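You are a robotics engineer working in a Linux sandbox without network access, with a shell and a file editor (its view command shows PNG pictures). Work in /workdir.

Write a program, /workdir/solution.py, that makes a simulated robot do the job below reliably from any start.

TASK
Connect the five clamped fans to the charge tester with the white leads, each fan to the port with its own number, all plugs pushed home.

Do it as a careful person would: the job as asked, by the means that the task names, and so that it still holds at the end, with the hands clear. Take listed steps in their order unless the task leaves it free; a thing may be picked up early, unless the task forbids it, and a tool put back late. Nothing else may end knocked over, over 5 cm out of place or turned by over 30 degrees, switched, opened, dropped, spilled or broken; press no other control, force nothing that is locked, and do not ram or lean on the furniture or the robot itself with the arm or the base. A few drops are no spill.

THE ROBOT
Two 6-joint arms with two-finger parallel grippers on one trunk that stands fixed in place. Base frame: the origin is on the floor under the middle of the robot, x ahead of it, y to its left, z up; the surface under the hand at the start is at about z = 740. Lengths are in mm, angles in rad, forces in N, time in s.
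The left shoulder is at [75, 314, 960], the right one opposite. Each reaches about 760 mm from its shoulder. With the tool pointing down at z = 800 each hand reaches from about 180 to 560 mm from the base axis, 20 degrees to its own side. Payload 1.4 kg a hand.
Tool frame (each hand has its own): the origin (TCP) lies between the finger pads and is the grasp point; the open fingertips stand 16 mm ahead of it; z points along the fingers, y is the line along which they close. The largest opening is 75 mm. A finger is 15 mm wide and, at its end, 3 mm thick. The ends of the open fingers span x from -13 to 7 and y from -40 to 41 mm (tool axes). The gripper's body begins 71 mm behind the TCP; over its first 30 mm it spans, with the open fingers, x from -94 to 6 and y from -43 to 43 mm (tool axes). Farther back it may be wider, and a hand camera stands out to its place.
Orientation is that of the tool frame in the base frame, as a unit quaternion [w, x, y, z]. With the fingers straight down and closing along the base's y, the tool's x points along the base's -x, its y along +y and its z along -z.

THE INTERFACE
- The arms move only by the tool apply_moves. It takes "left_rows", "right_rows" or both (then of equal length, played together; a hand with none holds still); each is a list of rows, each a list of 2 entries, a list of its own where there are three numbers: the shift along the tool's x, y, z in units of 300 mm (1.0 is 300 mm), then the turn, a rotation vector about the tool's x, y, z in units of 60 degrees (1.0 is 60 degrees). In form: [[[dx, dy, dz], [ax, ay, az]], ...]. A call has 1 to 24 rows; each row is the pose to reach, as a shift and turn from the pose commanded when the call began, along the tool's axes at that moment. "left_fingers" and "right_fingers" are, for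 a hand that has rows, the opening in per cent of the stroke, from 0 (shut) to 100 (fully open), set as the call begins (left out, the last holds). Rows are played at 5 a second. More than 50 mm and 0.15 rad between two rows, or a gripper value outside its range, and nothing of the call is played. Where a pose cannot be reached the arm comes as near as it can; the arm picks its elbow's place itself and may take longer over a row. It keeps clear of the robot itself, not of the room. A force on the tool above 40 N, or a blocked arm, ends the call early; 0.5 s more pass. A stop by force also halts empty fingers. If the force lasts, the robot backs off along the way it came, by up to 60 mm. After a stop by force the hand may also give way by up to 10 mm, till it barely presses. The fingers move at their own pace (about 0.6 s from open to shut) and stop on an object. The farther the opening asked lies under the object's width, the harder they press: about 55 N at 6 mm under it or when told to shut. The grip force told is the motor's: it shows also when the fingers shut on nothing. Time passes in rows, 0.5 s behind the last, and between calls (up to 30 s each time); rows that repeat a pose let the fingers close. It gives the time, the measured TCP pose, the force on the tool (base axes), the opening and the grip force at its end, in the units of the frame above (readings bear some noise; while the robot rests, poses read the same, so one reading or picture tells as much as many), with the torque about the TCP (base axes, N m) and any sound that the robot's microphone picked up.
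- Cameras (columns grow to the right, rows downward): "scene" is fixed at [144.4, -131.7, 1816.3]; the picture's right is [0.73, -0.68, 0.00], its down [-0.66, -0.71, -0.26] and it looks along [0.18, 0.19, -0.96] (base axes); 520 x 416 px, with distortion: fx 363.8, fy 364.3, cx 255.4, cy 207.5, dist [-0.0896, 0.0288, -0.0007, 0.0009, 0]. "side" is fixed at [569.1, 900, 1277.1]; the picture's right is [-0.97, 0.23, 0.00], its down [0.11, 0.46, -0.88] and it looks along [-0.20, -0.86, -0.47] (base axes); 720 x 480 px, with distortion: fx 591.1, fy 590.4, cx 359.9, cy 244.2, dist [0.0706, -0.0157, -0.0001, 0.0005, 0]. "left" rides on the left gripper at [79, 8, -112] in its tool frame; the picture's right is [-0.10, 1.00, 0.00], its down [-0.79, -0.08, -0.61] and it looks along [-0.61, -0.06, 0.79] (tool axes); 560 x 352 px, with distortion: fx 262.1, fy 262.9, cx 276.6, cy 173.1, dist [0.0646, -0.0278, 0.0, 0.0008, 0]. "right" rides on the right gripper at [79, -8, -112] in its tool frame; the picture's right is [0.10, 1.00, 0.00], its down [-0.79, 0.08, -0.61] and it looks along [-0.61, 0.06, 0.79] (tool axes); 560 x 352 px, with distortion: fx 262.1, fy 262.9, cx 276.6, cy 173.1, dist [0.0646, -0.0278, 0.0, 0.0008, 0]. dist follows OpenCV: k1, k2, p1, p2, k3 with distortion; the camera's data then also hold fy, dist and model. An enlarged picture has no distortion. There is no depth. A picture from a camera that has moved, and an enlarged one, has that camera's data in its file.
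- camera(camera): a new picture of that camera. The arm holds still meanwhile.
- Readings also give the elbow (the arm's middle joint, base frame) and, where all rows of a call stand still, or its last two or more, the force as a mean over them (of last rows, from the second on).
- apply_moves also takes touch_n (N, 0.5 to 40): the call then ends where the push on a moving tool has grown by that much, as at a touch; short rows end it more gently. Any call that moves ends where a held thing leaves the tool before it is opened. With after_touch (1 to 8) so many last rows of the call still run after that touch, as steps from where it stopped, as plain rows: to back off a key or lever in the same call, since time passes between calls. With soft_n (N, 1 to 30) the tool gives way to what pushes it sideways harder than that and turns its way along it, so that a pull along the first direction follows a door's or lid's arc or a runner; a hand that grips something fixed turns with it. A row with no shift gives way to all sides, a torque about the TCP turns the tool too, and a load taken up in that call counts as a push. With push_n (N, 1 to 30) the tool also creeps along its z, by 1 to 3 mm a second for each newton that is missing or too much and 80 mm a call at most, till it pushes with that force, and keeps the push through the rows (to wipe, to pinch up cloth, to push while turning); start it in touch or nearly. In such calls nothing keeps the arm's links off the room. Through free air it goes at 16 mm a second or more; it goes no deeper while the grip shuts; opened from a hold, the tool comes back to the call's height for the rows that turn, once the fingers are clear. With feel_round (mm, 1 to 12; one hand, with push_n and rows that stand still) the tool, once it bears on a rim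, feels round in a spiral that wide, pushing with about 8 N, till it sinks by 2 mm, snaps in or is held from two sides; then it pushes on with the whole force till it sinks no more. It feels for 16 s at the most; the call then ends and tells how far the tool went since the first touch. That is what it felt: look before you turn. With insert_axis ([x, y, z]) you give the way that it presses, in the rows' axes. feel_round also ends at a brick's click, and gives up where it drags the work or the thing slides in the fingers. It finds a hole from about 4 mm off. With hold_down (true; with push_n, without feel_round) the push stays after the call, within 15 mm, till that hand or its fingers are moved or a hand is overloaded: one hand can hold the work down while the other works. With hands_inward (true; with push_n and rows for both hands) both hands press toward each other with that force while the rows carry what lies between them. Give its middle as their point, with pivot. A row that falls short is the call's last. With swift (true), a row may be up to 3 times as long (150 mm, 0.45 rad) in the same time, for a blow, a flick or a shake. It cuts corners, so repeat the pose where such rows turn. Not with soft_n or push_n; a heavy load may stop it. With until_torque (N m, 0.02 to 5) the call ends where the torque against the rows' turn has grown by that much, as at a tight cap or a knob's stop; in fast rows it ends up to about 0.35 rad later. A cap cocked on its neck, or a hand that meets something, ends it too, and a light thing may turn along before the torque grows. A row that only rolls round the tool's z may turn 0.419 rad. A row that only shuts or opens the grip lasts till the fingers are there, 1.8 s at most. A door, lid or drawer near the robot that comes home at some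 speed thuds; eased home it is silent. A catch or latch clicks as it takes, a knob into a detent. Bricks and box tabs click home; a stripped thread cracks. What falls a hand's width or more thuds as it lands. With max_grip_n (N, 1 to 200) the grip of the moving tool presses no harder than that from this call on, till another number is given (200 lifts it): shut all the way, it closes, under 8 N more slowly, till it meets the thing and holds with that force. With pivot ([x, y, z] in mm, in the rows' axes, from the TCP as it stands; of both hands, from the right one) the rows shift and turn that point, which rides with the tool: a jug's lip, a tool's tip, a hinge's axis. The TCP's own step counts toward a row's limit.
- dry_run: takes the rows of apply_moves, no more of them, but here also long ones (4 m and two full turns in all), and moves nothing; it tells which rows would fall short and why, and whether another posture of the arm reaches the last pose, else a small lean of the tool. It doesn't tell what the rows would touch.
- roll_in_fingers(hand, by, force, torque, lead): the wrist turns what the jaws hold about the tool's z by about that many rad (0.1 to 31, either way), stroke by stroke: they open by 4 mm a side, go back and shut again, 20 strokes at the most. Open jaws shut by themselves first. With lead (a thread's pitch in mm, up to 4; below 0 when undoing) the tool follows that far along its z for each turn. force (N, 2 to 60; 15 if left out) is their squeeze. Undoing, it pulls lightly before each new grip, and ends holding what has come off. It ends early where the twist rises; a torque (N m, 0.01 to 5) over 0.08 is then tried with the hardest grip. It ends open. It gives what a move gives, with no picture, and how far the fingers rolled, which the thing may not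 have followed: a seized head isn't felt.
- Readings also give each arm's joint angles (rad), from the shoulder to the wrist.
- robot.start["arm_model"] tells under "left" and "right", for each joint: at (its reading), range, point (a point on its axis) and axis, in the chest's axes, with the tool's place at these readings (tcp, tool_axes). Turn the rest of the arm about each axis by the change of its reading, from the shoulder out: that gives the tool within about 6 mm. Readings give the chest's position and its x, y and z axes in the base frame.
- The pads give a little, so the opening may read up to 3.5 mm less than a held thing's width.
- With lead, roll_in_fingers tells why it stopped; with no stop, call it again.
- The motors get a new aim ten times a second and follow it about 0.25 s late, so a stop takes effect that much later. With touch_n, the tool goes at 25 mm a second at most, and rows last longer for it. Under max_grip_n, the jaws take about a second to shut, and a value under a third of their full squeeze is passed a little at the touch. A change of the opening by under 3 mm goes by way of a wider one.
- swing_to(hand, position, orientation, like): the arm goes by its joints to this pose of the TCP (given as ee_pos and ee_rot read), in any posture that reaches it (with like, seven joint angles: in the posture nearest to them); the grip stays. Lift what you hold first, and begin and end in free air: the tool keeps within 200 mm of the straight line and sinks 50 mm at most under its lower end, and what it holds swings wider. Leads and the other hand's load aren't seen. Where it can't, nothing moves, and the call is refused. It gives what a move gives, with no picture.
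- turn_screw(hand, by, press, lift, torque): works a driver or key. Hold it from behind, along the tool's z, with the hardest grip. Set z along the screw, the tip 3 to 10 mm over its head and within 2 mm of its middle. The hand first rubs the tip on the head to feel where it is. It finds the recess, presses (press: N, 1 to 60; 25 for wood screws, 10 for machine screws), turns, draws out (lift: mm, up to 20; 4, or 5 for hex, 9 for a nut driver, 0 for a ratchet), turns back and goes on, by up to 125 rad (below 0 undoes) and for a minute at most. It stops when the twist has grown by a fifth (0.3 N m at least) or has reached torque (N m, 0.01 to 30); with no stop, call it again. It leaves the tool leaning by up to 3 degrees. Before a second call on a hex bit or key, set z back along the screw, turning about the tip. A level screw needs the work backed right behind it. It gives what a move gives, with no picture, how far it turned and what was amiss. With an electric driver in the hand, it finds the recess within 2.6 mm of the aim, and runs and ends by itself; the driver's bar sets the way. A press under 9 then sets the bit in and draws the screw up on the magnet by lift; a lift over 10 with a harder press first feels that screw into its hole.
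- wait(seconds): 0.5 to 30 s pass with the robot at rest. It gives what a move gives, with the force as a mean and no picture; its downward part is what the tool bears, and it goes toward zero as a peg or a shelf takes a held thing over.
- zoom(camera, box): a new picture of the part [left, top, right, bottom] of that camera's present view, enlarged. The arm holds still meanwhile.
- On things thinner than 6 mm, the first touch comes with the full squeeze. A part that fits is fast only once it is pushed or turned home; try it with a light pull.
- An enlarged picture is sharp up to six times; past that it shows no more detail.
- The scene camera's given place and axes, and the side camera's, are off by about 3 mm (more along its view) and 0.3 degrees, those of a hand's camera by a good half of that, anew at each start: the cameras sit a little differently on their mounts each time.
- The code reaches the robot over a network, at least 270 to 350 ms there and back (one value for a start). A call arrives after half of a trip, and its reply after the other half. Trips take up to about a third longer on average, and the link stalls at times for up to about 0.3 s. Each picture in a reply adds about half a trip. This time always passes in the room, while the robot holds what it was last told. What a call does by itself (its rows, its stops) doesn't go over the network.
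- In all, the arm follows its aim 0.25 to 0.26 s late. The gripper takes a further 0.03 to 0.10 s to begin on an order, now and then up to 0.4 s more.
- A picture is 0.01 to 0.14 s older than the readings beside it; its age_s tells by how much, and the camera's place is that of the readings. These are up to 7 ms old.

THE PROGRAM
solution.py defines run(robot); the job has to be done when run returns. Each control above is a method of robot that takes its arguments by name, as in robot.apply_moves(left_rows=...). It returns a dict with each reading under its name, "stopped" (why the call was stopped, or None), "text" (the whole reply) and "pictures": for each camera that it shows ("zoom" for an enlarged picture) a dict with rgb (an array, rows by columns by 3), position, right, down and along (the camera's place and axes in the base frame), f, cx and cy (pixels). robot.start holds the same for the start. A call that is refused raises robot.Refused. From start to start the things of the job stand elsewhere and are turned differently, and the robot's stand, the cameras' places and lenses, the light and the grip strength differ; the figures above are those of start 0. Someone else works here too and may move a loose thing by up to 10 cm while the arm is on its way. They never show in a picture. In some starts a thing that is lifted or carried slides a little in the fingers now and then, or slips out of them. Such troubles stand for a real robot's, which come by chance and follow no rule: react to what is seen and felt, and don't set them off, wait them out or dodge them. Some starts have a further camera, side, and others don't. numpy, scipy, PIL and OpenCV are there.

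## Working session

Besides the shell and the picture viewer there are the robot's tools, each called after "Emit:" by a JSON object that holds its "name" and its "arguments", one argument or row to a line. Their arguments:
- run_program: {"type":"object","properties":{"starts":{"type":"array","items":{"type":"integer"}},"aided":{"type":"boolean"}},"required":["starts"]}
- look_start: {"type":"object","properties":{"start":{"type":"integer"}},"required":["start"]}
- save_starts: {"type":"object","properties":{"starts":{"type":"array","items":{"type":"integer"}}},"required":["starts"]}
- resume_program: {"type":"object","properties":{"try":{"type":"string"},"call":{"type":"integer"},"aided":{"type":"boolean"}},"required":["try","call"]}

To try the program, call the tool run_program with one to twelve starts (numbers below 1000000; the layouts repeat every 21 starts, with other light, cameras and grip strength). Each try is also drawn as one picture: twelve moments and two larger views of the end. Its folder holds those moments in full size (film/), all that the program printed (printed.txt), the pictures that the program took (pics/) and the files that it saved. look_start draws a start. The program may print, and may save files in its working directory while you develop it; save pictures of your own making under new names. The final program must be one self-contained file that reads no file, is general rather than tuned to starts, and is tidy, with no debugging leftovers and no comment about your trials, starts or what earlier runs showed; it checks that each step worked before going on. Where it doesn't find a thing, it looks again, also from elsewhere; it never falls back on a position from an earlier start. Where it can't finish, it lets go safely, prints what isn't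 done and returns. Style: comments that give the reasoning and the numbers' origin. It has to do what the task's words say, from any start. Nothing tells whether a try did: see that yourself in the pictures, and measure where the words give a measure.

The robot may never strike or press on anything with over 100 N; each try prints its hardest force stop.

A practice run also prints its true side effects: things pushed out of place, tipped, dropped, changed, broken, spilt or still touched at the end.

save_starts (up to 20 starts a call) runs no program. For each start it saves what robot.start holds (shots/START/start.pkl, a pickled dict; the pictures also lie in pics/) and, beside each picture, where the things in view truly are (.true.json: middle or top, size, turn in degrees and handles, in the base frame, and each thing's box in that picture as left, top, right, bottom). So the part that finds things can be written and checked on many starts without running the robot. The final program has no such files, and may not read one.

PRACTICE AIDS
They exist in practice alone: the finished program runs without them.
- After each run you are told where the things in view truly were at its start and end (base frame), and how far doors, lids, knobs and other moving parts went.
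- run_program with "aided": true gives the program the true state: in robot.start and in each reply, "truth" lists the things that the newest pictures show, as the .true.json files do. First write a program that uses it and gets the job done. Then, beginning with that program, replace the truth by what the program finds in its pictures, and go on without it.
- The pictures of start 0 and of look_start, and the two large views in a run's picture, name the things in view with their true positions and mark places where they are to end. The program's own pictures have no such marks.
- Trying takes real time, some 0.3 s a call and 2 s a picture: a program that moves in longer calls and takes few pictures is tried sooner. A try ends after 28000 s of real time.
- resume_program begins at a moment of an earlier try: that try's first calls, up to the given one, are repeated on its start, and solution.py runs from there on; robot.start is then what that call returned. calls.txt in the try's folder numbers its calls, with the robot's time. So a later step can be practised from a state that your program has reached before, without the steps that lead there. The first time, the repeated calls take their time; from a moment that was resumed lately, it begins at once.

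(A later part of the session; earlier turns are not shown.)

View /workdir/v/a.png

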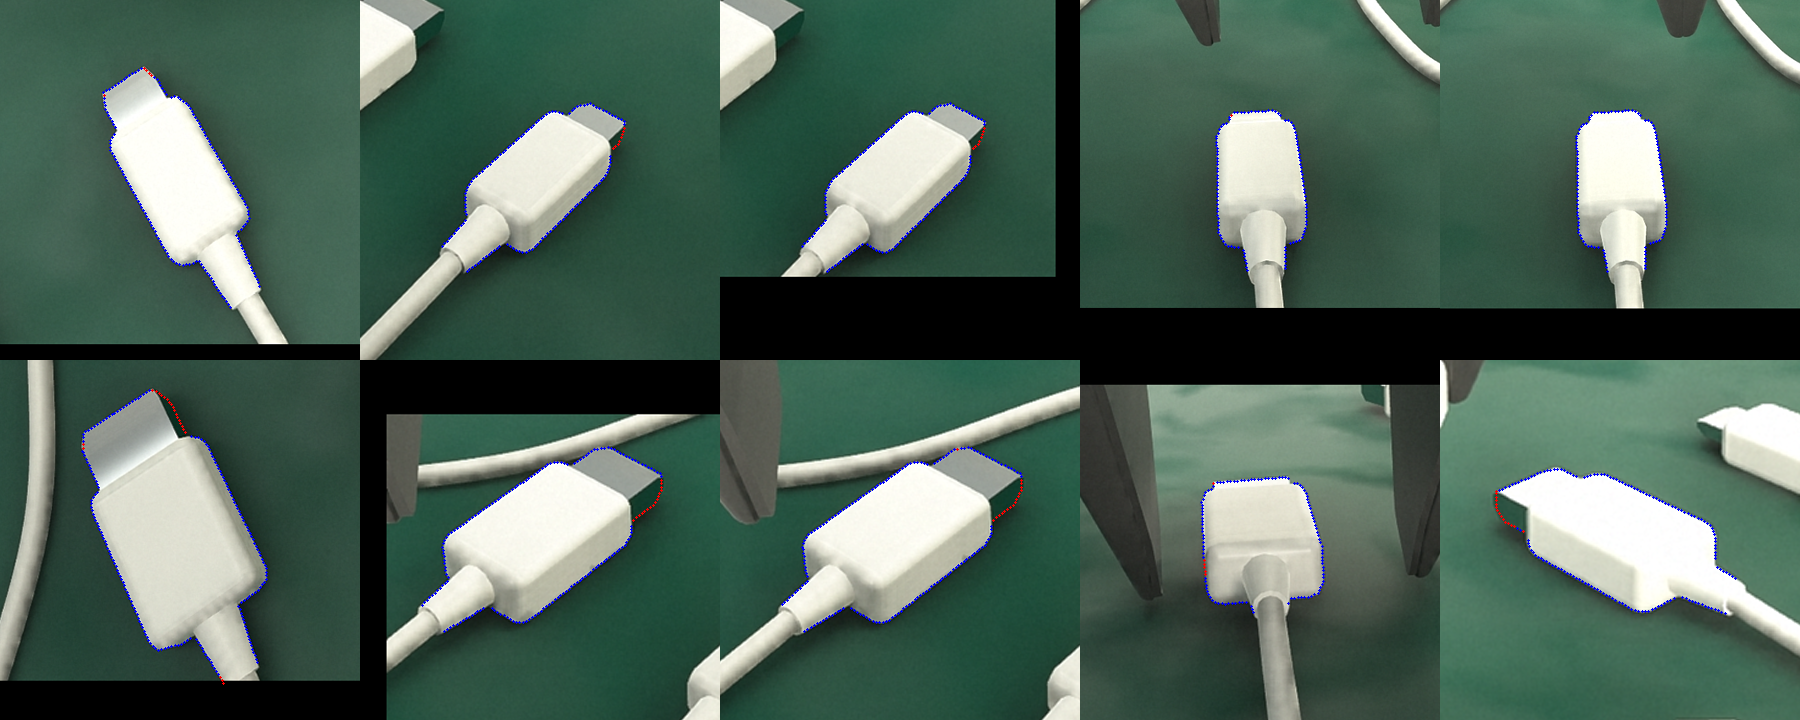

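```bash
cd /workdir && ls -la . src runs
```

```text
.:
total 208
drwxr-xr-x  8 agent agent  4096 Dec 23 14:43 .
drwxr-xr-x 22 root  root   4096 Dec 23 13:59 ..
-rw-r--r--  1 agent agent  1154 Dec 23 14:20 an1.py
-rw-r--r--  1 agent agent  1312 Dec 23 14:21 an2.py
-rw-r--r--  1 agent agent  1593 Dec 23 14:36 an3.py
-rw-r--r--  1 agent agent  1370 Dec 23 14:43 an4.py
-rw-r--r--  1 agent agent  3411 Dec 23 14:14 base0.py
-rw-r--r--  1 agent agent 90967 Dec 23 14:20 cal.pkl
-rw-r--r--  1 agent agent   780 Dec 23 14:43 dv.py
-rw-r--r--  1 agent agent   674 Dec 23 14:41 exp.py
-rw-r--r--  1 agent agent  1688 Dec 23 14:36 expc.py
-rw-r--r--  1 agent agent  1508 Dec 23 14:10 kin.py
-rw-r--r--  1 agent agent    87 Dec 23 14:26 mk.sh
-rw-r--r--  1 agent agent   802 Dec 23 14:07 mont.py
drwxr-xr-x  2 agent agent  4096 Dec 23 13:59 pics
drwxr-xr-x 10 agent agent  4096 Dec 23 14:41 runs
drwxr-xr-x 22 agent agent  4096 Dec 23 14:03 shots
-rw-r--r--  1 agent agent   876 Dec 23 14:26 show.py
-rw-r--r--  1 agent agent 18013 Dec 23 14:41 solution.py
drwxr-xr-x  2 agent agent  4096 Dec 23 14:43 src
drwxr-xr-x  3 agent agent  4096 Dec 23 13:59 start0
-rw-r--r--  1 agent agent  4754 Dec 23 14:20 trk.py
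-rw-r--r--  1 agent agent  1360 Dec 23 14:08 util.py
drwxr-xr-x  2 agent agent  4096 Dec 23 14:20 v

runs:
total 40
drwxr-xr-x 10 agent agent 4096 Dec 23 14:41 .
drwxr-xr-x  8 agent agent 4096 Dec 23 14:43 ..
drwxr-xr-x  4 agent agent 4096 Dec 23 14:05 002_start0
drwxr-xr-x  4 agent agent 4096 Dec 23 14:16 003_start0
drwxr-xr-x  4 agent agent 4096 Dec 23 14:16 003_start1
drwxr-xr-x  4 agent agent 4096 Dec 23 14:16 003_start3
drwxr-xr-x  4 agent agent 4096 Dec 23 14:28 004_start0
drwxr-xr-x  4 agent agent 4096 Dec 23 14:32 005_start0
drwxr-xr-x  4 agent agent 4096 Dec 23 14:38 006_start0
drwxr-xr-x  4 agent agent 4096 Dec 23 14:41 007_start0

src:
total 32
drwxr-xr-x 2 agent agent  4096 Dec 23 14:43 .
drwxr-xr-x 8 agent agent  4096 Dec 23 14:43 ..
-rw-r--r-- 1 agent agent 14489 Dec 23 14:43 a_core.py
-rw-r--r-- 1 agent agent  3370 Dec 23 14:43 b_plug.py
-rw-r--r-- 1 agent agent  1397 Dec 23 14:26 dev.py
```

```bash
cd /workdir && cat src/a_core.py
```

```text
import cv2
import numpy as np
from numpy.linalg import inv, norm
from scipy import ndimage as ndi
from scipy.spatial.transform import Rotation

TABLE = -35.5
PITCH = 70.0


def turn(v):
    return cv2.Rodrigues(np.asarray(v, float))[0]


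def rotvec(R):
    return Rotation.from_matrix(R).as_rotvec()


def pose(p=(0, 0, 0), R=None):
    T = np.eye(4)
    T[:3, 3] = p
    if R is not None:
        T[:3, :3] = R
    return T


def apply(T, P):
    return np.asarray(P, float) @ T[:3, :3].T + T[:3, 3]


def shifted(T, d):
    return pose(T[:3, 3] + d, T[:3, :3])


def to_step(T):
    return np.r_[T[:3, 3], rotvec(T[:3, :3])]


def from_step(d):
    return pose(d[:3], turn(d[3:]))


def between(A, B, t):
    return pose(A[:3, 3] * (1 - t) + B[:3, 3] * t, A[:3, :3] @ turn(t * rotvec(A[:3, :3].T @ B[:3, :3])))


def attitude(heading, tilt):
    return turn([0, 0, np.radians(heading)]) @ turn([0, -np.radians(tilt), 0]) @ np.diag([-1.0, 1, -1])


class View:
    def __init__(self, c):
        self.rgb = np.ascontiguousarray(c['rgb'])
        self.f = np.array([c['f'], c.get('fy', c['f'])])
        self.c = np.array([c['cx'], c['cy']])
        self.dist = np.array(c.get('dist', np.zeros(5)), float)
        axes = np.array([c['right'], c['down'], c['along']]).T
        self.told = pose(c['position'], Rotation.from_matrix(axes).as_matrix())
        self.T = self.told
        self.h, self.w = self.rgb.shape[:2]
        self.gray = self.rgb.astype(np.float32) @ np.float32([.5, .25, .25])

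    def project(self, X):
        z = np.maximum(X[..., 2], 1.0)
        x, y = np.clip(X[..., 0] / z, -1.5, 1.5), np.clip(X[..., 1] / z, -1.1, 1.1)
        k1, k2, p1, p2, k3 = self.dist
        r = x * x + y * y
        g = 1 + r * (k1 + r * (k2 + r * k3))
        return np.stack([x * g + 2 * p1 * x * y + p2 * (r + 2 * x * x),
                         y * g + p1 * (r + 2 * y * y) + 2 * p2 * x * y], -1) * self.f + self.c

    def pixel(self, P):
        return self.project(apply(inv(self.T), P))

    def rays(self, uv):
        K = np.array([[self.f[0], 0, self.c[0]], [0, self.f[1], self.c[1]], [0, 0, 1]])
        n = cv2.undistortPoints(np.array(uv, float).reshape(-1, 1, 2), K, self.dist).reshape(-1, 2)
        return np.c_[n, np.ones(len(n))]

    def inside(self, uv, margin=0):
        return ((uv[..., 0] >= margin) & (uv[..., 0] <= self.w - 1 - margin)
                & (uv[..., 1] >= margin) & (uv[..., 1] <= self.h - 1 - margin))


def sample(image, uv):
    uv = uv.astype(np.float32)
    return cv2.remap(image, uv[..., 0], uv[..., 1], cv2.INTER_LINEAR, borderMode=cv2.BORDER_REPLICATE)


def edge(a, b, light, kind=1, step=4.0):
    a, b = np.array(a, float), np.array(b, float)
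    count = max(2, int(norm(b - a) / step) + 1)
    return [np.r_[a + (b - a) * t, (b - a) / norm(b - a), light, kind] for t in np.linspace(0, 1, count)]


def tester_edges():
    M = []
    for y in PITCH * np.arange(-2, 3):
        for s in (-1, 1):
            M += edge([s * 25.15, y - 24, 0], [s * 25.15, y + 24, 0], [s, 0, 0], 0)
            M += edge([-19, y + s * 30.3, 0], [19, y + s * 30.3, 0], [0, s, 0], 0)
    M += edge([30.5, -172, 0], [30.5, 172, 0], [-1, 0, 0], 1, 8) + edge([-43, -172, 0], [-43, 172, 0], [1, 0, 0], 1, 8)
    for s in (-1, 1):
        M += edge([-38, s * 178, 0], [26, s * 178, 0], [0, -s, 0], 1, 6)
    return np.array(M)


TESTER_EDGES = tester_edges()


def find_edges(view, T, model, reach):
    X = apply(T, model[:, :3])
    uv = view.project(X)
    along = view.project(X + model[:, 3:6] @ T[:3, :3].T) - uv
    light = view.project(X + model[:, 6:9] @ T[:3, :3].T) - uv
    n = np.c_[-along[:, 1], along[:, 0]] / (norm(along, axis=1)[:, None] + 1e-9)
    n *= np.sign((n * light).sum(1))[:, None]
    at = np.arange(-reach - 3, reach + 3.01, 0.5)
    P = np.log(sample(view.gray, uv[:, None] + at[None, :, None] * n[:, None]) + 300) * 400
    smooth = ndi.gaussian_filter1d(P, 2, axis=1)
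    dip = np.minimum(np.roll(smooth, 5, 1), np.roll(smooth, -5, 1)) - smooth
    line = ndi.gaussian_filter1d(P, 2.5, axis=1, order=2, truncate=6) * 20 * (ndi.maximum_filter1d(dip, 5, axis=1) > 2.5)
    rise = ndi.gaussian_filter1d(P, 2, axis=1, order=1) * 2
    S, at = np.where(model[:, 9:10] == 0, line, rise)[:, 5:-5], at[5:-5]
    peak = (S[:, 1:-1] > S[:, :-2]) & (S[:, 1:-1] >= S[:, 2:]) & (S[:, 1:-1] > 5)
    k = np.argmax(peak * np.sqrt(np.abs(S[:, 1:-1])) * np.exp(-(at[1:-1] / reach) ** 2), 1) + 1
    i = np.arange(len(model))
    d = at[k] + np.clip(0.25 * (S[i, k - 1] - S[i, k + 1]) / (S[i, k - 1] - 2 * S[i, k] + S[i, k + 1] - 1e-6), -.5, .5)
    return uv + n * d[:, None], n, peak.any(1) & view.inside(uv, 3) & (X[:, 2] > 20)


def edge_errors(view, X, seen, n, ok, reach):
    uv = view.project(X)
    r = ((seen - uv) * n).sum(1)
    slope = np.stack([((view.project(X + e * 0.01) - uv) * n).sum(1) * 100 for e in np.eye(3)], 1)
    return r, slope, ok / (1 + (r / (reach * 0.25)) ** 2) ** 2


def fit_camera(view, start, prior, info, model, reaches):
    T = start
    for reach in reaches:
        seen, n, ok = find_edges(view, inv(T), model, reach)
        for _ in range(5):
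            X = apply(inv(T), model[:, :3])
            r, G, w = edge_errors(view, X, seen, n, ok, reach)
            J = -np.c_[G, np.cross(X, G)]
            H = 3 * J.T @ (J * w[:, None])
            T = T @ from_step(np.linalg.solve(H + info, 3 * J.T @ (w * r) + info @ to_step(inv(T) @ prior)))
    return T, H, ok & (np.abs(r) < 0.8)


def match_tester(view, T, span, angles):
    res = 1.5
    m = int(span / res)
    X, Y = np.meshgrid(np.arange(-45 - m, 38 + m) * res, np.arange(-134 - m, 135 + m) * res, indexing='ij')
    x, y = X[m:-m, m:-m], Y[m:-m, m:-m]
    u = (y + PITCH / 2) % PITCH - PITCH / 2
    face = ((x > -43) & (x < 30.5) & (abs(y) < 178)).astype(np.float32)
    face *= ~((abs(x) < 3.2) & (abs(u) < 7)) & (np.hypot(x, u + 20) > 3.3)
    face *= 1 - 0.5 * ((abs(x) < 9) & (abs(u - 20.5) < 6.5))
    face *= 1 - 0.3 * (abs(np.maximum(abs(x) - 25.15, abs(u) - 30.3)) < 0.8)

    def band(a):
        return cv2.GaussianBlur(a, (0, 0), 1.2) - 0.85 * cv2.GaussianBlur(a, (0, 0), 6)

    face, found = band(face), []
    for a in np.radians(angles):
        centre = np.array([0, np.clip(T[1, 3], -140, 140), 0])
        D = pose(centre) @ pose(R=turn([0, 0, a])) @ pose(-centre)
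        uv = view.project(apply(inv(T) @ D, np.stack([X, Y, 0 * X], -1)))
        S = cv2.matchTemplate(band(sample(view.gray, uv)) * view.inside(uv), face, cv2.TM_CCOEFF_NORMED)
        _, score, _, (j, i) = cv2.minMaxLoc(S)
        found.append((score, inv(D @ pose([(i - m) * res, (j - m) * res, 0])) @ T))
    return max(found, key=lambda f: f[0])


JOINTS = [0, 1, 3, 4, 5, 6]
STICK = np.array([5.0, 24, 15, 10, 7, 8]) / 1000
SAG = np.array([0.0, 1.5, 3.5, 0, 0, 0]) / 1000
STIFF = np.array([80.0, 80, 80, 10, 10, 10]) * 1000
PLAY = 0.0025
SCATTER = np.diag([0.5] * 3 + [0.003] * 3) ** 2


class Stopped(Exception):
    pass


class Hand:
    def __init__(self, robot, name, base):
        self.robot, self.name, self.base = robot, name, base
        self.side = 1 if name == 'left' else -1
        start = robot.start
        m, chest = start['arm_model'][name], np.array(start['chest position'])
        self.zero = np.array(m['at'])[JOINTS]
        self.limits = np.array(m['range'])[JOINTS] + [0.01, -0.01]
        self.limits[2] = 0.3, 2.85
        self.points = np.array(m['point'])[JOINTS] + chest
        self.axes = np.array(m['axis'])[JOINTS]
        self.axes /= norm(self.axes, axis=1)[:, None]
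        self.rest = pose(np.array(m['tcp']) + chest, Rotation.from_matrix(np.array(m['tool_axes']).T).as_matrix())
        self.mount = inv(self.rest) @ View(start['pictures'][name]).told
        self.q, self.slack = self.zero.copy(), np.zeros(6)
        self.error = np.zeros(22)
        self.doubt = np.diag(np.r_[.012, .015, .025, .04, .03, .045, 6, 6, 4, .005, [1.7] * 3, [.003] * 3, [.5] * 6] ** 2)
        self.error[16:] = [1, 0, 0, .3, 1, 1]
        self.local = np.eye(4)
        self.aim = self.rest
        self.read(start)

    def forward(self, q):
        T, points, axes = np.eye(4), [], []
        for point, axis, angle in zip(self.points, self.axes, q - self.zero):
            points.append(apply(T, point))
            axes.append(T[:3, :3] @ axis)
            R = turn(axis * angle)
            T = T @ pose(point - R @ point, R)
        T = T @ self.rest
        axes = np.array(axes)
        return T, np.vstack([np.cross(axes, T[:3, 3] - points).T, axes.T])

    def inverse(self, T, q, margin=0.0):
        for _ in range(40):
            at, J = self.forward(q)
            e = np.r_[T[:3, 3] - at[:3, 3], 200 * rotvec(T[:3, :3] @ at[:3, :3].T)]
            if norm(e) < 0.02:
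                break
            J[3:] *= 200
            d = np.linalg.solve(J.T @ J + (5 + 3 * norm(e)) * np.eye(6), J.T @ e)
            q = np.clip(q + d * min(1, 0.3 / np.abs(d).max()), self.limits[:, 0] + margin, self.limits[:, 1] - margin)
        return q, norm(e)

    def stand(self, error):
        return pose(error[6:9], turn([0, 0, error[9]])) @ self.base

    def tool_at(self, error):
        return self.stand(error) @ self.forward(self.q + error[:6] + error[16:] * self.slack)[0]

    def lens(self, error):
        return pose(error[10:13]) @ self.mount @ pose(R=turn(error[13:16]))

    @property
    def T(self):
        return self.tool_at(self.error) @ self.local

    def joints_for(self, T, seed=None, margin=0.08):
        seed = self.q if seed is None else seed
        q, miss = self.inverse(inv(self.stand(self.error)) @ T @ inv(self.local), seed + self.error[:6], margin)
        return q - self.error[:6], miss

    def track(self, q):
        self.slack = np.clip(self.slack - (q - self.q), -PLAY, PLAY)
        self.q = q

    def read(self, reply):
        n = self.name
        q = np.array(reply[n + '_joint angles'])[JOINTS]
        at, J = self.forward(q)
        J = J[:3]
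        self.track(q + J.T @ np.linalg.solve(J @ J.T + 1e4 * np.eye(3), reply[n + '_ee_pos'] - at[:3, 3]))
        self.width, self.force, self.reply = reply[n + '_width'], np.array(reply[n + '_ft_force']), reply

    def look(self, box=None):
        if box is None:
            reply = self.robot.camera(camera=self.name)
            view = View(reply['pictures'][self.name])
        else:
            reply = self.robot.zoom(camera=self.name, box=[int(b) for b in box])
            view = View(reply['pictures']['zoom'])
        self.track(self.inverse(view.told @ inv(self.mount), self.q)[0])
        view.T = self.T @ self.lens(self.error)
        dev_pic(self, view, reply)  #DEV
        return view

    def learn(self, view, model, rough=False):
        def camera(error):
            return self.tool_at(error) @ self.lens(error)
        prior = camera(self.error)
        A = np.array([to_step(inv(prior) @ camera(self.error + e * 1e-4)) * 1e4 for e in np.eye(22)]).T
        spread = A @ self.doubt @ A.T + SCATTER
        start = match_tester(view, prior, 40, np.arange(-8, 9, 2))[1] if rough else view.T
        T, H, ok = fit_camera(view, start, prior, inv(spread), model, (8, 5, 3, 2, 2) if rough else (4, 3, 2))
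        d = to_step(inv(prior) @ T)
        log('learn', self.name, ok.sum(), d[:3], np.degrees(d[3:]), 'chi', d @ inv(spread) @ d)  #DEV
        if ok.sum() < 60:
            return False
        K = self.doubt @ A.T @ inv(spread)
        self.error = self.error + K @ d
        self.doubt = self.doubt - K @ (spread - inv(H + inv(spread))) @ K.T
        self.local = inv(self.tool_at(self.error)) @ T @ inv(self.lens(self.error))
        view.T = T
        return True

    def play(self, aims, fingers=None, **options):
        poses, last = [], self.aim
        for T in aims:
            d = to_step(inv(last) @ T)
            count = int(max(1, np.ceil(norm(d[:3]) / 48), np.ceil(norm(d[3:]) / 0.14)))
            poses += [between(last, T, (i + 1) / count) for i in range(count)]
            last = T
        for i in range(0, len(poses), 24):
            steps = [to_step(inv(self.aim) @ T) for T in poses[i:i + 24]]
            options[self.name + '_rows'] = [[(d[:3] / 300).tolist(), (d[3:] / (np.pi / 3)).tolist()] for d in steps]
            if fingers is not None:
                options[self.name + '_fingers'] = float(np.clip(fingers / 0.75, 0, 100))
            self.read(self.robot.apply_moves(**options))
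            self.aim = poses[i:i + 24][-1]
            dev_move(self)  #DEV
            if self.reply['stopped'] or 'out of reach' in self.reply['text']:
                raise Stopped(self.reply['stopped'] or 'out of reach')

    def swing(self, T):
        x, y, z, w = Rotation.from_matrix(T[:3, :3]).as_quat()
        self.read(self.robot.swing_to(hand=self.name, position=T[:3, 3].tolist(), orientation=[w, x, y, z]))
        self.aim = T

    def go(self, *targets, step=35.0, rest=2, force=None, gentle=True, **options):
        poses = [self.T, *targets]
        gaps = [to_step(inv(A) @ B) for A, B in zip(poses, targets)]
        marks = np.cumsum([0] + [max(norm(d[:3]), 320 * norm(d[3:]), 1e-3) for d in gaps])
        stops, pace = [marks[-1]], min(step, 1.2) if gentle else step
        while stops[-1] > pace:
            stops.append(stops[-1] - pace)
            pace = min(step, pace * 1.9)
        q, slack, aims = self.q + self.error[16:] * self.slack, self.slack, []
        lead = np.clip(self.inverse(self.aim, self.q)[0] - self.q + SAG, -STICK, STICK)
        for s in stops[::-1]:
            i = min(np.searchsorted(marks, s), len(targets))
            new, miss = self.joints_for(between(poses[i - 1], poses[i], (s - marks[i - 1]) / (marks[i] - marks[i - 1])), q)
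            lead = np.clip(lead + (new - q) / 0.0015 * STICK, -STICK, STICK)
            slack = np.clip(slack - (new - q) * 2, -PLAY, PLAY)
            q = new
            load = 0 if force is None else self.forward(q)[1][:3].T @ force / STIFF
            aims.append(self.forward(np.clip(q + lead - SAG - self.error[16:] * slack + load, *self.limits.T))[0])
        self.play(aims + aims[-1:] * rest, **options)
        last = targets[-1]  #DEV
        log('go', self.name[0], last[:3, 3], 'err', self.T[:3, 3] - last[:3, 3], np.degrees(rotvec(self.T[:3, :3] @ last[:3, :3].T)), 'F', self.force, 'w', self.width, 'miss %.0f' % miss if miss > 1 else '')  #DEV

    def grip(self, opening, squeeze=200, rows=3):
        self.play([self.aim] * rows, fingers=opening, max_grip_n=squeeze)
```

```bash
cd /workdir && cat src/b_plug.py src/dev.py expc.py exp.py mk.sh show.py dv.py
```

```text
class Shape:
    def __init__(self, name, length, width, thick, radius, nose, nose_width, nose_thick, tail, tail_radius):
        self.name, self.length, self.width, self.thick, self.nose = name, length, width, thick, nose
        self.tip = np.array([length / 2 + nose, 0, 0])
        self.end = np.array([-length / 2 - tail, 0, 0])
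        signs = np.array([[x, y, z] for x in (-1, 1) for y in (-1, 1) for z in (-1, 1)])
        ball = np.array([[x, y, z] for x in (0, 1) for y in (0, 1) for z in (0, 1)][1:], float)
        ball /= norm(ball, axis=1)[:, None]
        self.body = (signs[:, None] * (np.array([length, width, thick]) / 2 - radius + radius * ball)).reshape(-1, 3)
        self.metal = np.array([[length / 2 + x, y * (nose_width / 2 - t), z * (nose_thick / 2 - t)]
                               for x, t in ((0, 0), (nose - 2.5, 0), (nose, 0.8)) for y in (-1, 1) for z in (-1, 1)])
        ring = np.linspace(0, 2 * np.pi, 12, endpoint=False)
        self.sleeve = np.array([[-length / 2 - x, r * np.cos(a), r * np.sin(a)]
                                for x, r in ((0, tail_radius), (tail, 2.3)) for a in ring])

    def outline(self, view, C):
        parts = [self.body, self.sleeve, self.metal]
        pixels = [view.project(apply(C, P)).astype(np.float32) for P in parts]
        hulls = [cv2.convexHull(uv, returnPoints=False).ravel() for uv in pixels]
        rows = []
        for k in range(3):
            P = parts[k][hulls[k]]
            D = np.roll(P, -1, 0) - P
            px = pixels[k][hulls[k]]
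            marks = np.r_[0, np.cumsum(norm(np.roll(px, -1, 0) - px, axis=1))]
            at = np.arange(0, marks[-1], max(1.2, 0.5 * view.f[0] / C[2, 3]))
            i = np.searchsorted(marks, at, 'right') - 1
            Q = P[i] + D[i] * ((at - marks[i]) / (marks[i + 1] - marks[i]))[:, None]
            uv = view.project(apply(C, Q))
            keep = Q[:, 0] > self.end[0] + 0.5
            for j in {0, 1, 2} - {k}:
                corners = pixels[j][hulls[j]]
                sides = np.roll(corners, -1, 0) - corners
                normals = np.c_[sides[:, 1], -sides[:, 0]] / (norm(sides, axis=1)[:, None] + 1e-9)
                keep &= ((uv[:, None] - corners) * normals).sum(2).max(1) > 1.5
            rows.append(np.c_[Q, D[i] / norm(D[i], axis=1)[:, None], 0.1 * (parts[k].mean(0) - Q), np.ones(len(Q)), np.full(len(Q), k)][keep])
        return np.vstack(rows)


WIDE = Shape('wide', 22, 16, 8.5, 1.6, 12, 12, 4.5, 9, 3.2)
SMALL = Shape('small', 20, 12, 7.5, 1.6, 8, 8.4, 2.8, 9, 3.0)


def fit_plug(view, shape, start, prior, sigma, reaches):
    P, info = start, np.diag(np.asarray(sigma, float) ** -2)
    for reach in reaches:
        model = shape.outline(view, inv(view.T) @ P)
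        seen, n, ok = find_edges(view, inv(view.T) @ P, model, reach)
        for _ in range(4):
            C = inv(view.T) @ P
            r, G, w = edge_errors(view, apply(C, model[:, :3]), seen, n, ok, reach)
            G = G @ C[:3, :3]
            w = w * np.array([1, .5, .2])[model[:, 10].astype(int)]
            J = np.c_[G, np.cross(model[:, :3], G)]
            P = P @ from_step(np.linalg.solve(J.T @ (J * w[:, None]) + info, J.T @ (w * r) + info @ to_step(inv(P) @ prior)))
    good = ok & (np.abs(r) < 0.4 * reaches[-1])
    view.fitted = model, r, ok, good, P  #DEV
    return P, good[model[:, 10] == 0].mean()
import pickle, time, traceback
np.set_printoptions(precision=1, suppress=True, linewidth=200)
LOG = []; LOGF = []; DEV = dict(clock=0, n=0)
def log(*a):
    LOGF.append('%6.1f ' % DEV['clock'] + ' '.join(('%.2f' % x if isinstance(x, float) else str(x)) for x in a))
def dev_pic(hand, view, reply):
    DEV['truth'] = reply.get('truth'); DEV['n'] += 1
    c = list(reply['pictures'].values())[0]
    LOG.append(dict(kind='pic', n=DEV['n'], h=getattr(hand, 'name', None), cam={**c, 'rgb': cv2.imencode('.png', np.ascontiguousarray(c['rgb']))[1]}, view=view, tool=hand.T if hand else None, lens=hand.lens(hand.error) if hand else None,
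                    q=hand.q if hand else None, w=hand.width if hand else None, truth=reply.get('truth'), clock=DEV['clock'], tag=DEV.get('tag')))
    log('PIC', DEV['n'])
def dev_move(hand):
    DEV['clock'] = hand.reply['clock']
    extra = [l for l in hand.reply['text'].split('\n') if not l.startswith(('clock', 'left_', 'right_', 'chest', 'left joints', 'right joints'))]
    if extra: log('TEXT', extra)
def dev_dump():
    for e in LOG:
        if 'view' in e: e['T'] = e.pop('view').T
    pickle.dump((LOG, DEV), open('log.pkl', 'wb')); open('log.txt', 'w').write('\n'.join(LOGF) + '\n')
_run = run
def run(robot):
    try: _run(robot)
    except Exception:
        print(traceback.format_exc()[-700:]); log(traceback.format_exc())
    finally: dev_dump()
def fixed(robot,cam,B,P=None,size=200):
    v=View(robot.start['pictures'][cam]); v.T=B@v.told
    if P is None: r=robot.camera(camera=cam); v=View(r['pictures'][cam])
    else:
        uv=v.pixel(np.array(P,float)); s=size/2*v.f[0]/norm(v.T[:3,3]-P)
        r=robot.zoom(camera=cam,box=[int(max(0,uv[0]-s*1.3)),int(max(0,uv[1]-s)),int(min(v.w,uv[0]+s*1.3)),int(min(v.h,uv[1]+s))]); v=View(r['pictures']['zoom'])
    v.T=B@v.told; dev_pic(None,v,r); return v
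def setup(robot,names=('left',)):
    v=View(robot.start['pictures']['scene'])
    m,T=match_tester(v,pose([-390,0,-775.5])@v.told,130,[0]); B=T@inv(v.told); log('bench',m,B[:3,3]); DEV['B']=B
    out=[]
    for n in names:
        H=Hand(robot,n,B); s=H.side
        H.swing(inv(B)@pose([-10,s*90,150],attitude(0,0)))
        for i,(p,hd,a) in enumerate((([-10,s*90,130],0,0),([10,s*20,90],-20*s,5),([60,s*100,100],0,25),([-20,s*160,80],-25*s,0))):
            H.go(pose(p,attitude(hd,a))); H.learn(H.look(),TESTER_EDGES,i==0)
        log(H.error[:6]*1000,H.error[6:]); out.append(H)
    return B,out
def plugs(truth,B,name):
    return [(apply(B,t['centre']),t.get('yaw',0)+90,t.get('tilt')) for t in truth if t['name']==name]
GP=np.array([-2.,0,9])
def at(p,R,pt=GP): return pose(np.array(p)-R@pt,R)
def zoomat(H,P,half=70):
    v=View(H.robot.start['pictures'][H.name]); v.T=H.T@H.lens(H.error); u=v.pixel(np.array(P,float))
    u=np.clip(u,[half,half*352/560],[560-half,352-half*352/560])
    return H.look([u[0]-half,u[1]-half*352/560,u[0]+half,u[1]+half*352/560])
def tr(B,name,p):
    P=plugs(DEV['truth'],B,name)
    if P: log('TRUE',name,*min(P,key=lambda t:norm(t[0]-p)))
def resync(H):
    H.swing(H.forward(H.q)[0])
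def run(robot):
    H=Hand(robot,'left',np.eye(4)); H.swing(pose([350,250,950],attitude(0,0)))
    def test(q):
        d=to_step(inv(H.aim)@H.forward(q)[0]); n=12
        ds=[to_step(inv(H.aim)@H.forward(H.q+(q-H.q)*(i+1)/n)[0]) for i in range(n)]
        return robot.dry_run(left_rows=[[(d[:3]/300).tolist(),(d[3:]/(np.pi/3)).tolist()] for d in ds])['text']
    log(H.q,H.limits)
    for j,vals in ((3,(1.35,1.42,1.47,1.51,1.53)),(5,(1.9,2.0,2.04,-2.0)),(2,(0.7,0.5,0.4,0.3,0.25,2.6,2.9))):
        for v in vals:
            q=H.q.copy(); q[j]=v
            if j==2: q[1]=1.2 if v<1 else -0.3; q[3]=0.8 if v<1 else 0
            log(j,v,test(q)[:170].replace('\n',' '))
cat src/a_core.py $(ls src/b_*.py 2>/dev/null) expc.py exp.py src/dev.py > solution.py
# show.py RUNGLOB cols scale n1 n2 a-b ... : montage of logged pictures -> v/a.png
import sys,glob,pickle,cv2,numpy as np
from mont import mont
def getlog(pat):
    d=sorted(glob.glob(f'runs/{pat}'))[-1]; L,D=pickle.load(open(d+'/log.pkl','rb')); return {e['n']:e for e in L if e['kind']=='pic'},D
def cam(e): return {**e['cam'],'rgb':cv2.imdecode(e['cam']['rgb'],1)}
if __name__=='__main__':
    L,D=getlog(sys.argv[1]); ims=[]
    for a in sys.argv[4:]:
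        r=[int(x) for x in a.split('-')]
        for n in range(r[0],r[-1]+1):
            if n not in L: continue
            im=cam(L[n])['rgb'][:,:,::-1]; 
            if L[n]['h']: im=im[::-1,::-1]
            s=float(sys.argv[3])*560/im.shape[1]; im=cv2.resize(im,None,fx=s,fy=s,interpolation=cv2.INTER_AREA); cv2.putText(im,str(n),(3,14),0,0.5,(0,255,255)); ims.append(im)
    mont(ims,'v/a.png',int(sys.argv[2]))
import glob,pickle,sys
for f in ['src/a_core.py']+sorted(glob.glob('src/b_*.py')): exec(compile(open(f).read(),f,'exec'))
from show import getlog,cam
from mont import mont
np.set_printoptions(precision=2,suppress=True,linewidth=200)
def log(*a): pass
def mkview(e):
    v=View(cam(e)); v.T=e['T']; return v
def drawfit(v,size=300,half=None):
    model,r,ok,good,P=v.fitted; uv=v.pixel(apply(P,model[:,:3])); c=v.pixel(P[:3,3]); half=half or 26*v.f[0]/apply(inv(v.T),P[:3,3])[2]; s=size/2/half
    im=cv2.warpAffine(v.rgb[:,:,::-1].copy(),np.array([[s,0,size/2-s*c[0]],[0,s,size/2-s*c[1]]]),(size,size),flags=cv2.INTER_CUBIC)
    for u,g in zip(uv,good): cv2.circle(im,tuple(np.round((u-c)*s+size/2).astype(int)),1,(255,0,0) if g else (0,0,255),-1)
    return im[::-1,::-1].copy()
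```

View /workdir/start0/pics/000_side.png

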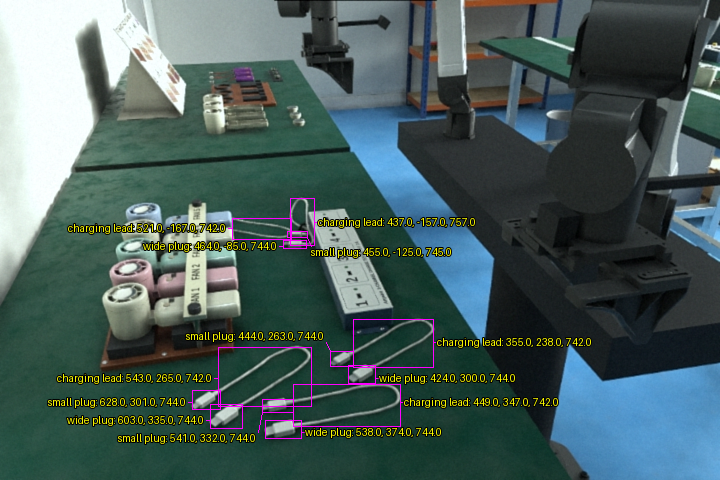

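View /workdir/start0/pics/000_scene.png

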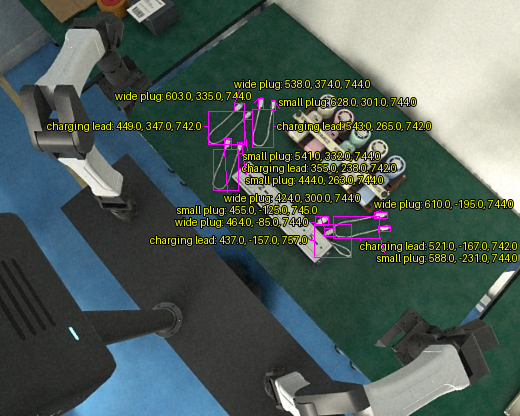

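```bash
cd /workdir && cat runs/006_start0/log.txt | cut -c1-200 | head -70; ls runs/006_start0; cat shots/0/pics/000_scene.true.json | head -c 1500
```

```text
   0.0 bench 0.89 [-393.   -21.  -775.5]
   4.1 go l [-10.  90. 130.] err [-0.3 -0.6 -1. ] [ 0.   0.1 -0.4] F [-0.3 -0.5  1.4] w 74.90 
   4.1 PIC 1
   4.1 learn left 301 [-3.5 -1.   1.5] [-0.2  1.  -3.3] chi 2.23
   7.8 go l [10. 20. 90.] err [0.6 0.3 0.5] [-0.3  0.   0.2] F [-2.   1.2 -0.8] w 74.90 
   7.8 PIC 2
   7.8 learn left 270 [ 0.1 -1.1  0.7] [0.1 0.2 0.2] chi 2.76
  11.4 go l [ 60. 100. 100.] err [-1.1 -0.5 -0.7] [-0.   0.4 -0.2] F [ 2.3 -1.5  0.2] w 74.90 
  11.4 PIC 3
  11.4 learn left 26 [ 0.1  0.2 -0.2] [-0.  -0.1  0.2] chi 0.96
  15.2 go l [-20. 160.  80.] err [-1.2  0.9 -1.8] [ 0.3  0.2 -0.1] F [-0.3  0.2  1.3] w 74.90 
  15.2 PIC 4
  15.2 learn left 158 [ 1.  -0.5 -1.2] [-0.1  0.4  0.2] chi 5.39
  15.2 [ -7.8  11.2  -1.2 -22.2 -12.9  47.2] [-2.8  2.8  2.4  0.   1.7  0.3 -0.2  0.   0.  -0.   0.9  0.1  0.2  0.2  1.3  1. ]
  15.2 [ 51.  242.  -31.5] 29.00
  18.7 TEXT ['left hand out of reach, approached as far as the arm can: row 10 (row 10: joint 4 at its end (1 is at the shoulder); short by 18.0 mm and 0.07 rad)']
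  18.7 go l [ 70. 200.  45.] err [ 9.7  0.3 17.1] [-0.5 -3.6 -0.2] F [ 1.7 -0.6  0.5] w 74.90 
  18.7 PIC 5
  18.7 learn left 40 [-0.  1.  1.] [-0.2  0.2 -0. ] chi 2.91
  18.7 PIC 6
  18.7 PIC 7
  25.5 go l [ 30. 190.  35.] err [ 7.5 -0.4 26.6] [-0.7 -3.8  0.1] F [ 1.6 -0.4  1.1] w 74.90 
  25.5 PIC 8
  25.5 learn left 10 [ 0.3 -0.6 -0.6] [0. 0. 0.] chi 0.20
  25.5 PIC 9
  25.5 PIC 10
  31.6 go l [ 45.8 239.1  -1.5] err [ 9.1 -1.4 26.7] [-0.5 -3.7  0.1] F [0.7 0.1 1.6] w 30.00 
  34.5 go l [ 45.8 239.1 -21.5] err [10.9 -1.8 28. ] [-0.5 -3.9 -0.1] F [-0.6  0.4  1.1] w 30.00 
  34.5 PIC 11
  36.7 PIC 12
  36.7 TRUE small plug [ 51.  242.  -31.5] 29.00 90
  40.3 go l [ 56.6 238.1 127. ] err [ 2.1 -0.4 31.5] [-0.8 -4.7 -0. ] F [ 0.6 -0.4 -1.7] w 0.00 
  40.3 PIC 13
  44.7 go l [144.  70.  23.] err [ 8.5  0.4 39.4] [-0.5 -4.   0.4] F [-3.3  1.7 -0.5] w 0.00 
  44.7 PIC 14
  44.7 PIC 15
  44.7 PIC 16
  44.7 TRUE small plug [ 51.  242.  -31.5] 29.00 90
  50.6 go l [151.  70.  23.] err [ 8.9 -1.5 40.1] [-0.6 -4.5 -0. ] F [-2.8  0.4 -0.2] w 0.00 
  50.6 PIC 17
  50.6 PIC 18
  64.6 TEXT ['left hand out of reach, approached as far as the arm can: row 4 (row 4: the arm is stretched; short by 0.0 mm and 0.0 rad)']
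  64.6 [237.   68.7  69.3] [-0.7 -4.9 -0. ] [-2.3  1.   1.3]
  64.6 PIC 19
  64.6 PIC 20
  64.6 TRUE small plug [235.  280.  -31.5] 36.00 90
  67.4 [236.1  68.8  66.6]
  72.8 go l [116.5  70.  108.5] err [ 4.  -0.9  0.4] [-0.1 -0.8 -0.1] F [0.4 0.2 0.3] w 30.00 
  72.8 PIC 21
  72.8 PIC 22
  72.8 TRUE small plug [ 51.  242.  -31.5] 29.00 90
  72.8 TRUE wide plug [  71.  -106.   -31.5] -14.00 90
calls.txt
film
film.png
log.pkl
log.txt
pics
printed.txt
solution.py
{"time_s": 0.0, "things": [{"name": "charging lead", "centre": [543.0, 265.0, 742.0], "corners": [[614.0, 291.0, 744.0], [587.0, 323.0, 744.0], [488.0, 246.0, 742.0], [503.0, 221.0, 742.0]], "top_z": 744.0, "box": [252, 109, 273, 147]}, {"name": "wide plug", "centre": [603.0, 335.0, 744.0], "size": [16.0, 9.0, 42.0], "yaw": -54.0, "tilt": 90, "foot_top_z": [740.0, 749.0], "box": [258, 98, 263, 109]}, {"name": "small plug", "centre": [628.0, 301.0, 744.0], "size": [12.0, 8.0, 38.0], "yaw": -54.0, "tilt": 90, "foot_top_z": [740.0, 748.0], "box": [271, 100, 275, 110]}, {"name": "charging lead", "centre": [449.0, 347.0, 742.0], "corners": [[523.0, 331.0, 744.0], [518.0, 373.0, 744.0], [393.0, 361.0, 742.0], [393.0, 332.0, 742.0]], "top_z": 744.0, "box": [208, 111, 244, 144]}, {"name": "wide plug", "centre": [538.0, 374.0, 744.0], "size": [16.0, 9.0, 42.0], "yaw": -86.0, "tilt": 90, "foot_top_z": [740.0, 749.0], "box": [234, 103, 244, 111]}, {"name": "small plug", "centre": [541.0, 332.0, 744.0], "size": [12.0, 8.0, 38.0], "yaw": -86.0, "tilt": 90, "foot_top_z": [740.0, 748.0], "box": [243, 111, 252, 119]}, {"name": "charging lead", "centre": [355.0, 238.0, 742.0], "corners": [[428.0, 255.0, 744.0], [406.0, 290.0, 744.0], [298.0, 226.0, 742.0], [310.0, 199.0, 742.0]], "top_z": 744.0, "box": [213, 149, 238, 190]}, {"name":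 "wide plug", "centre": [424.0, 300.0, 744.0], "size": [16.0, 9.0, 42.0], "yaw": -61.0, "tilt": 90, "foot_top_z": [740.0, 749.0], "box": [224, 138, 231, 149]}, {"
```

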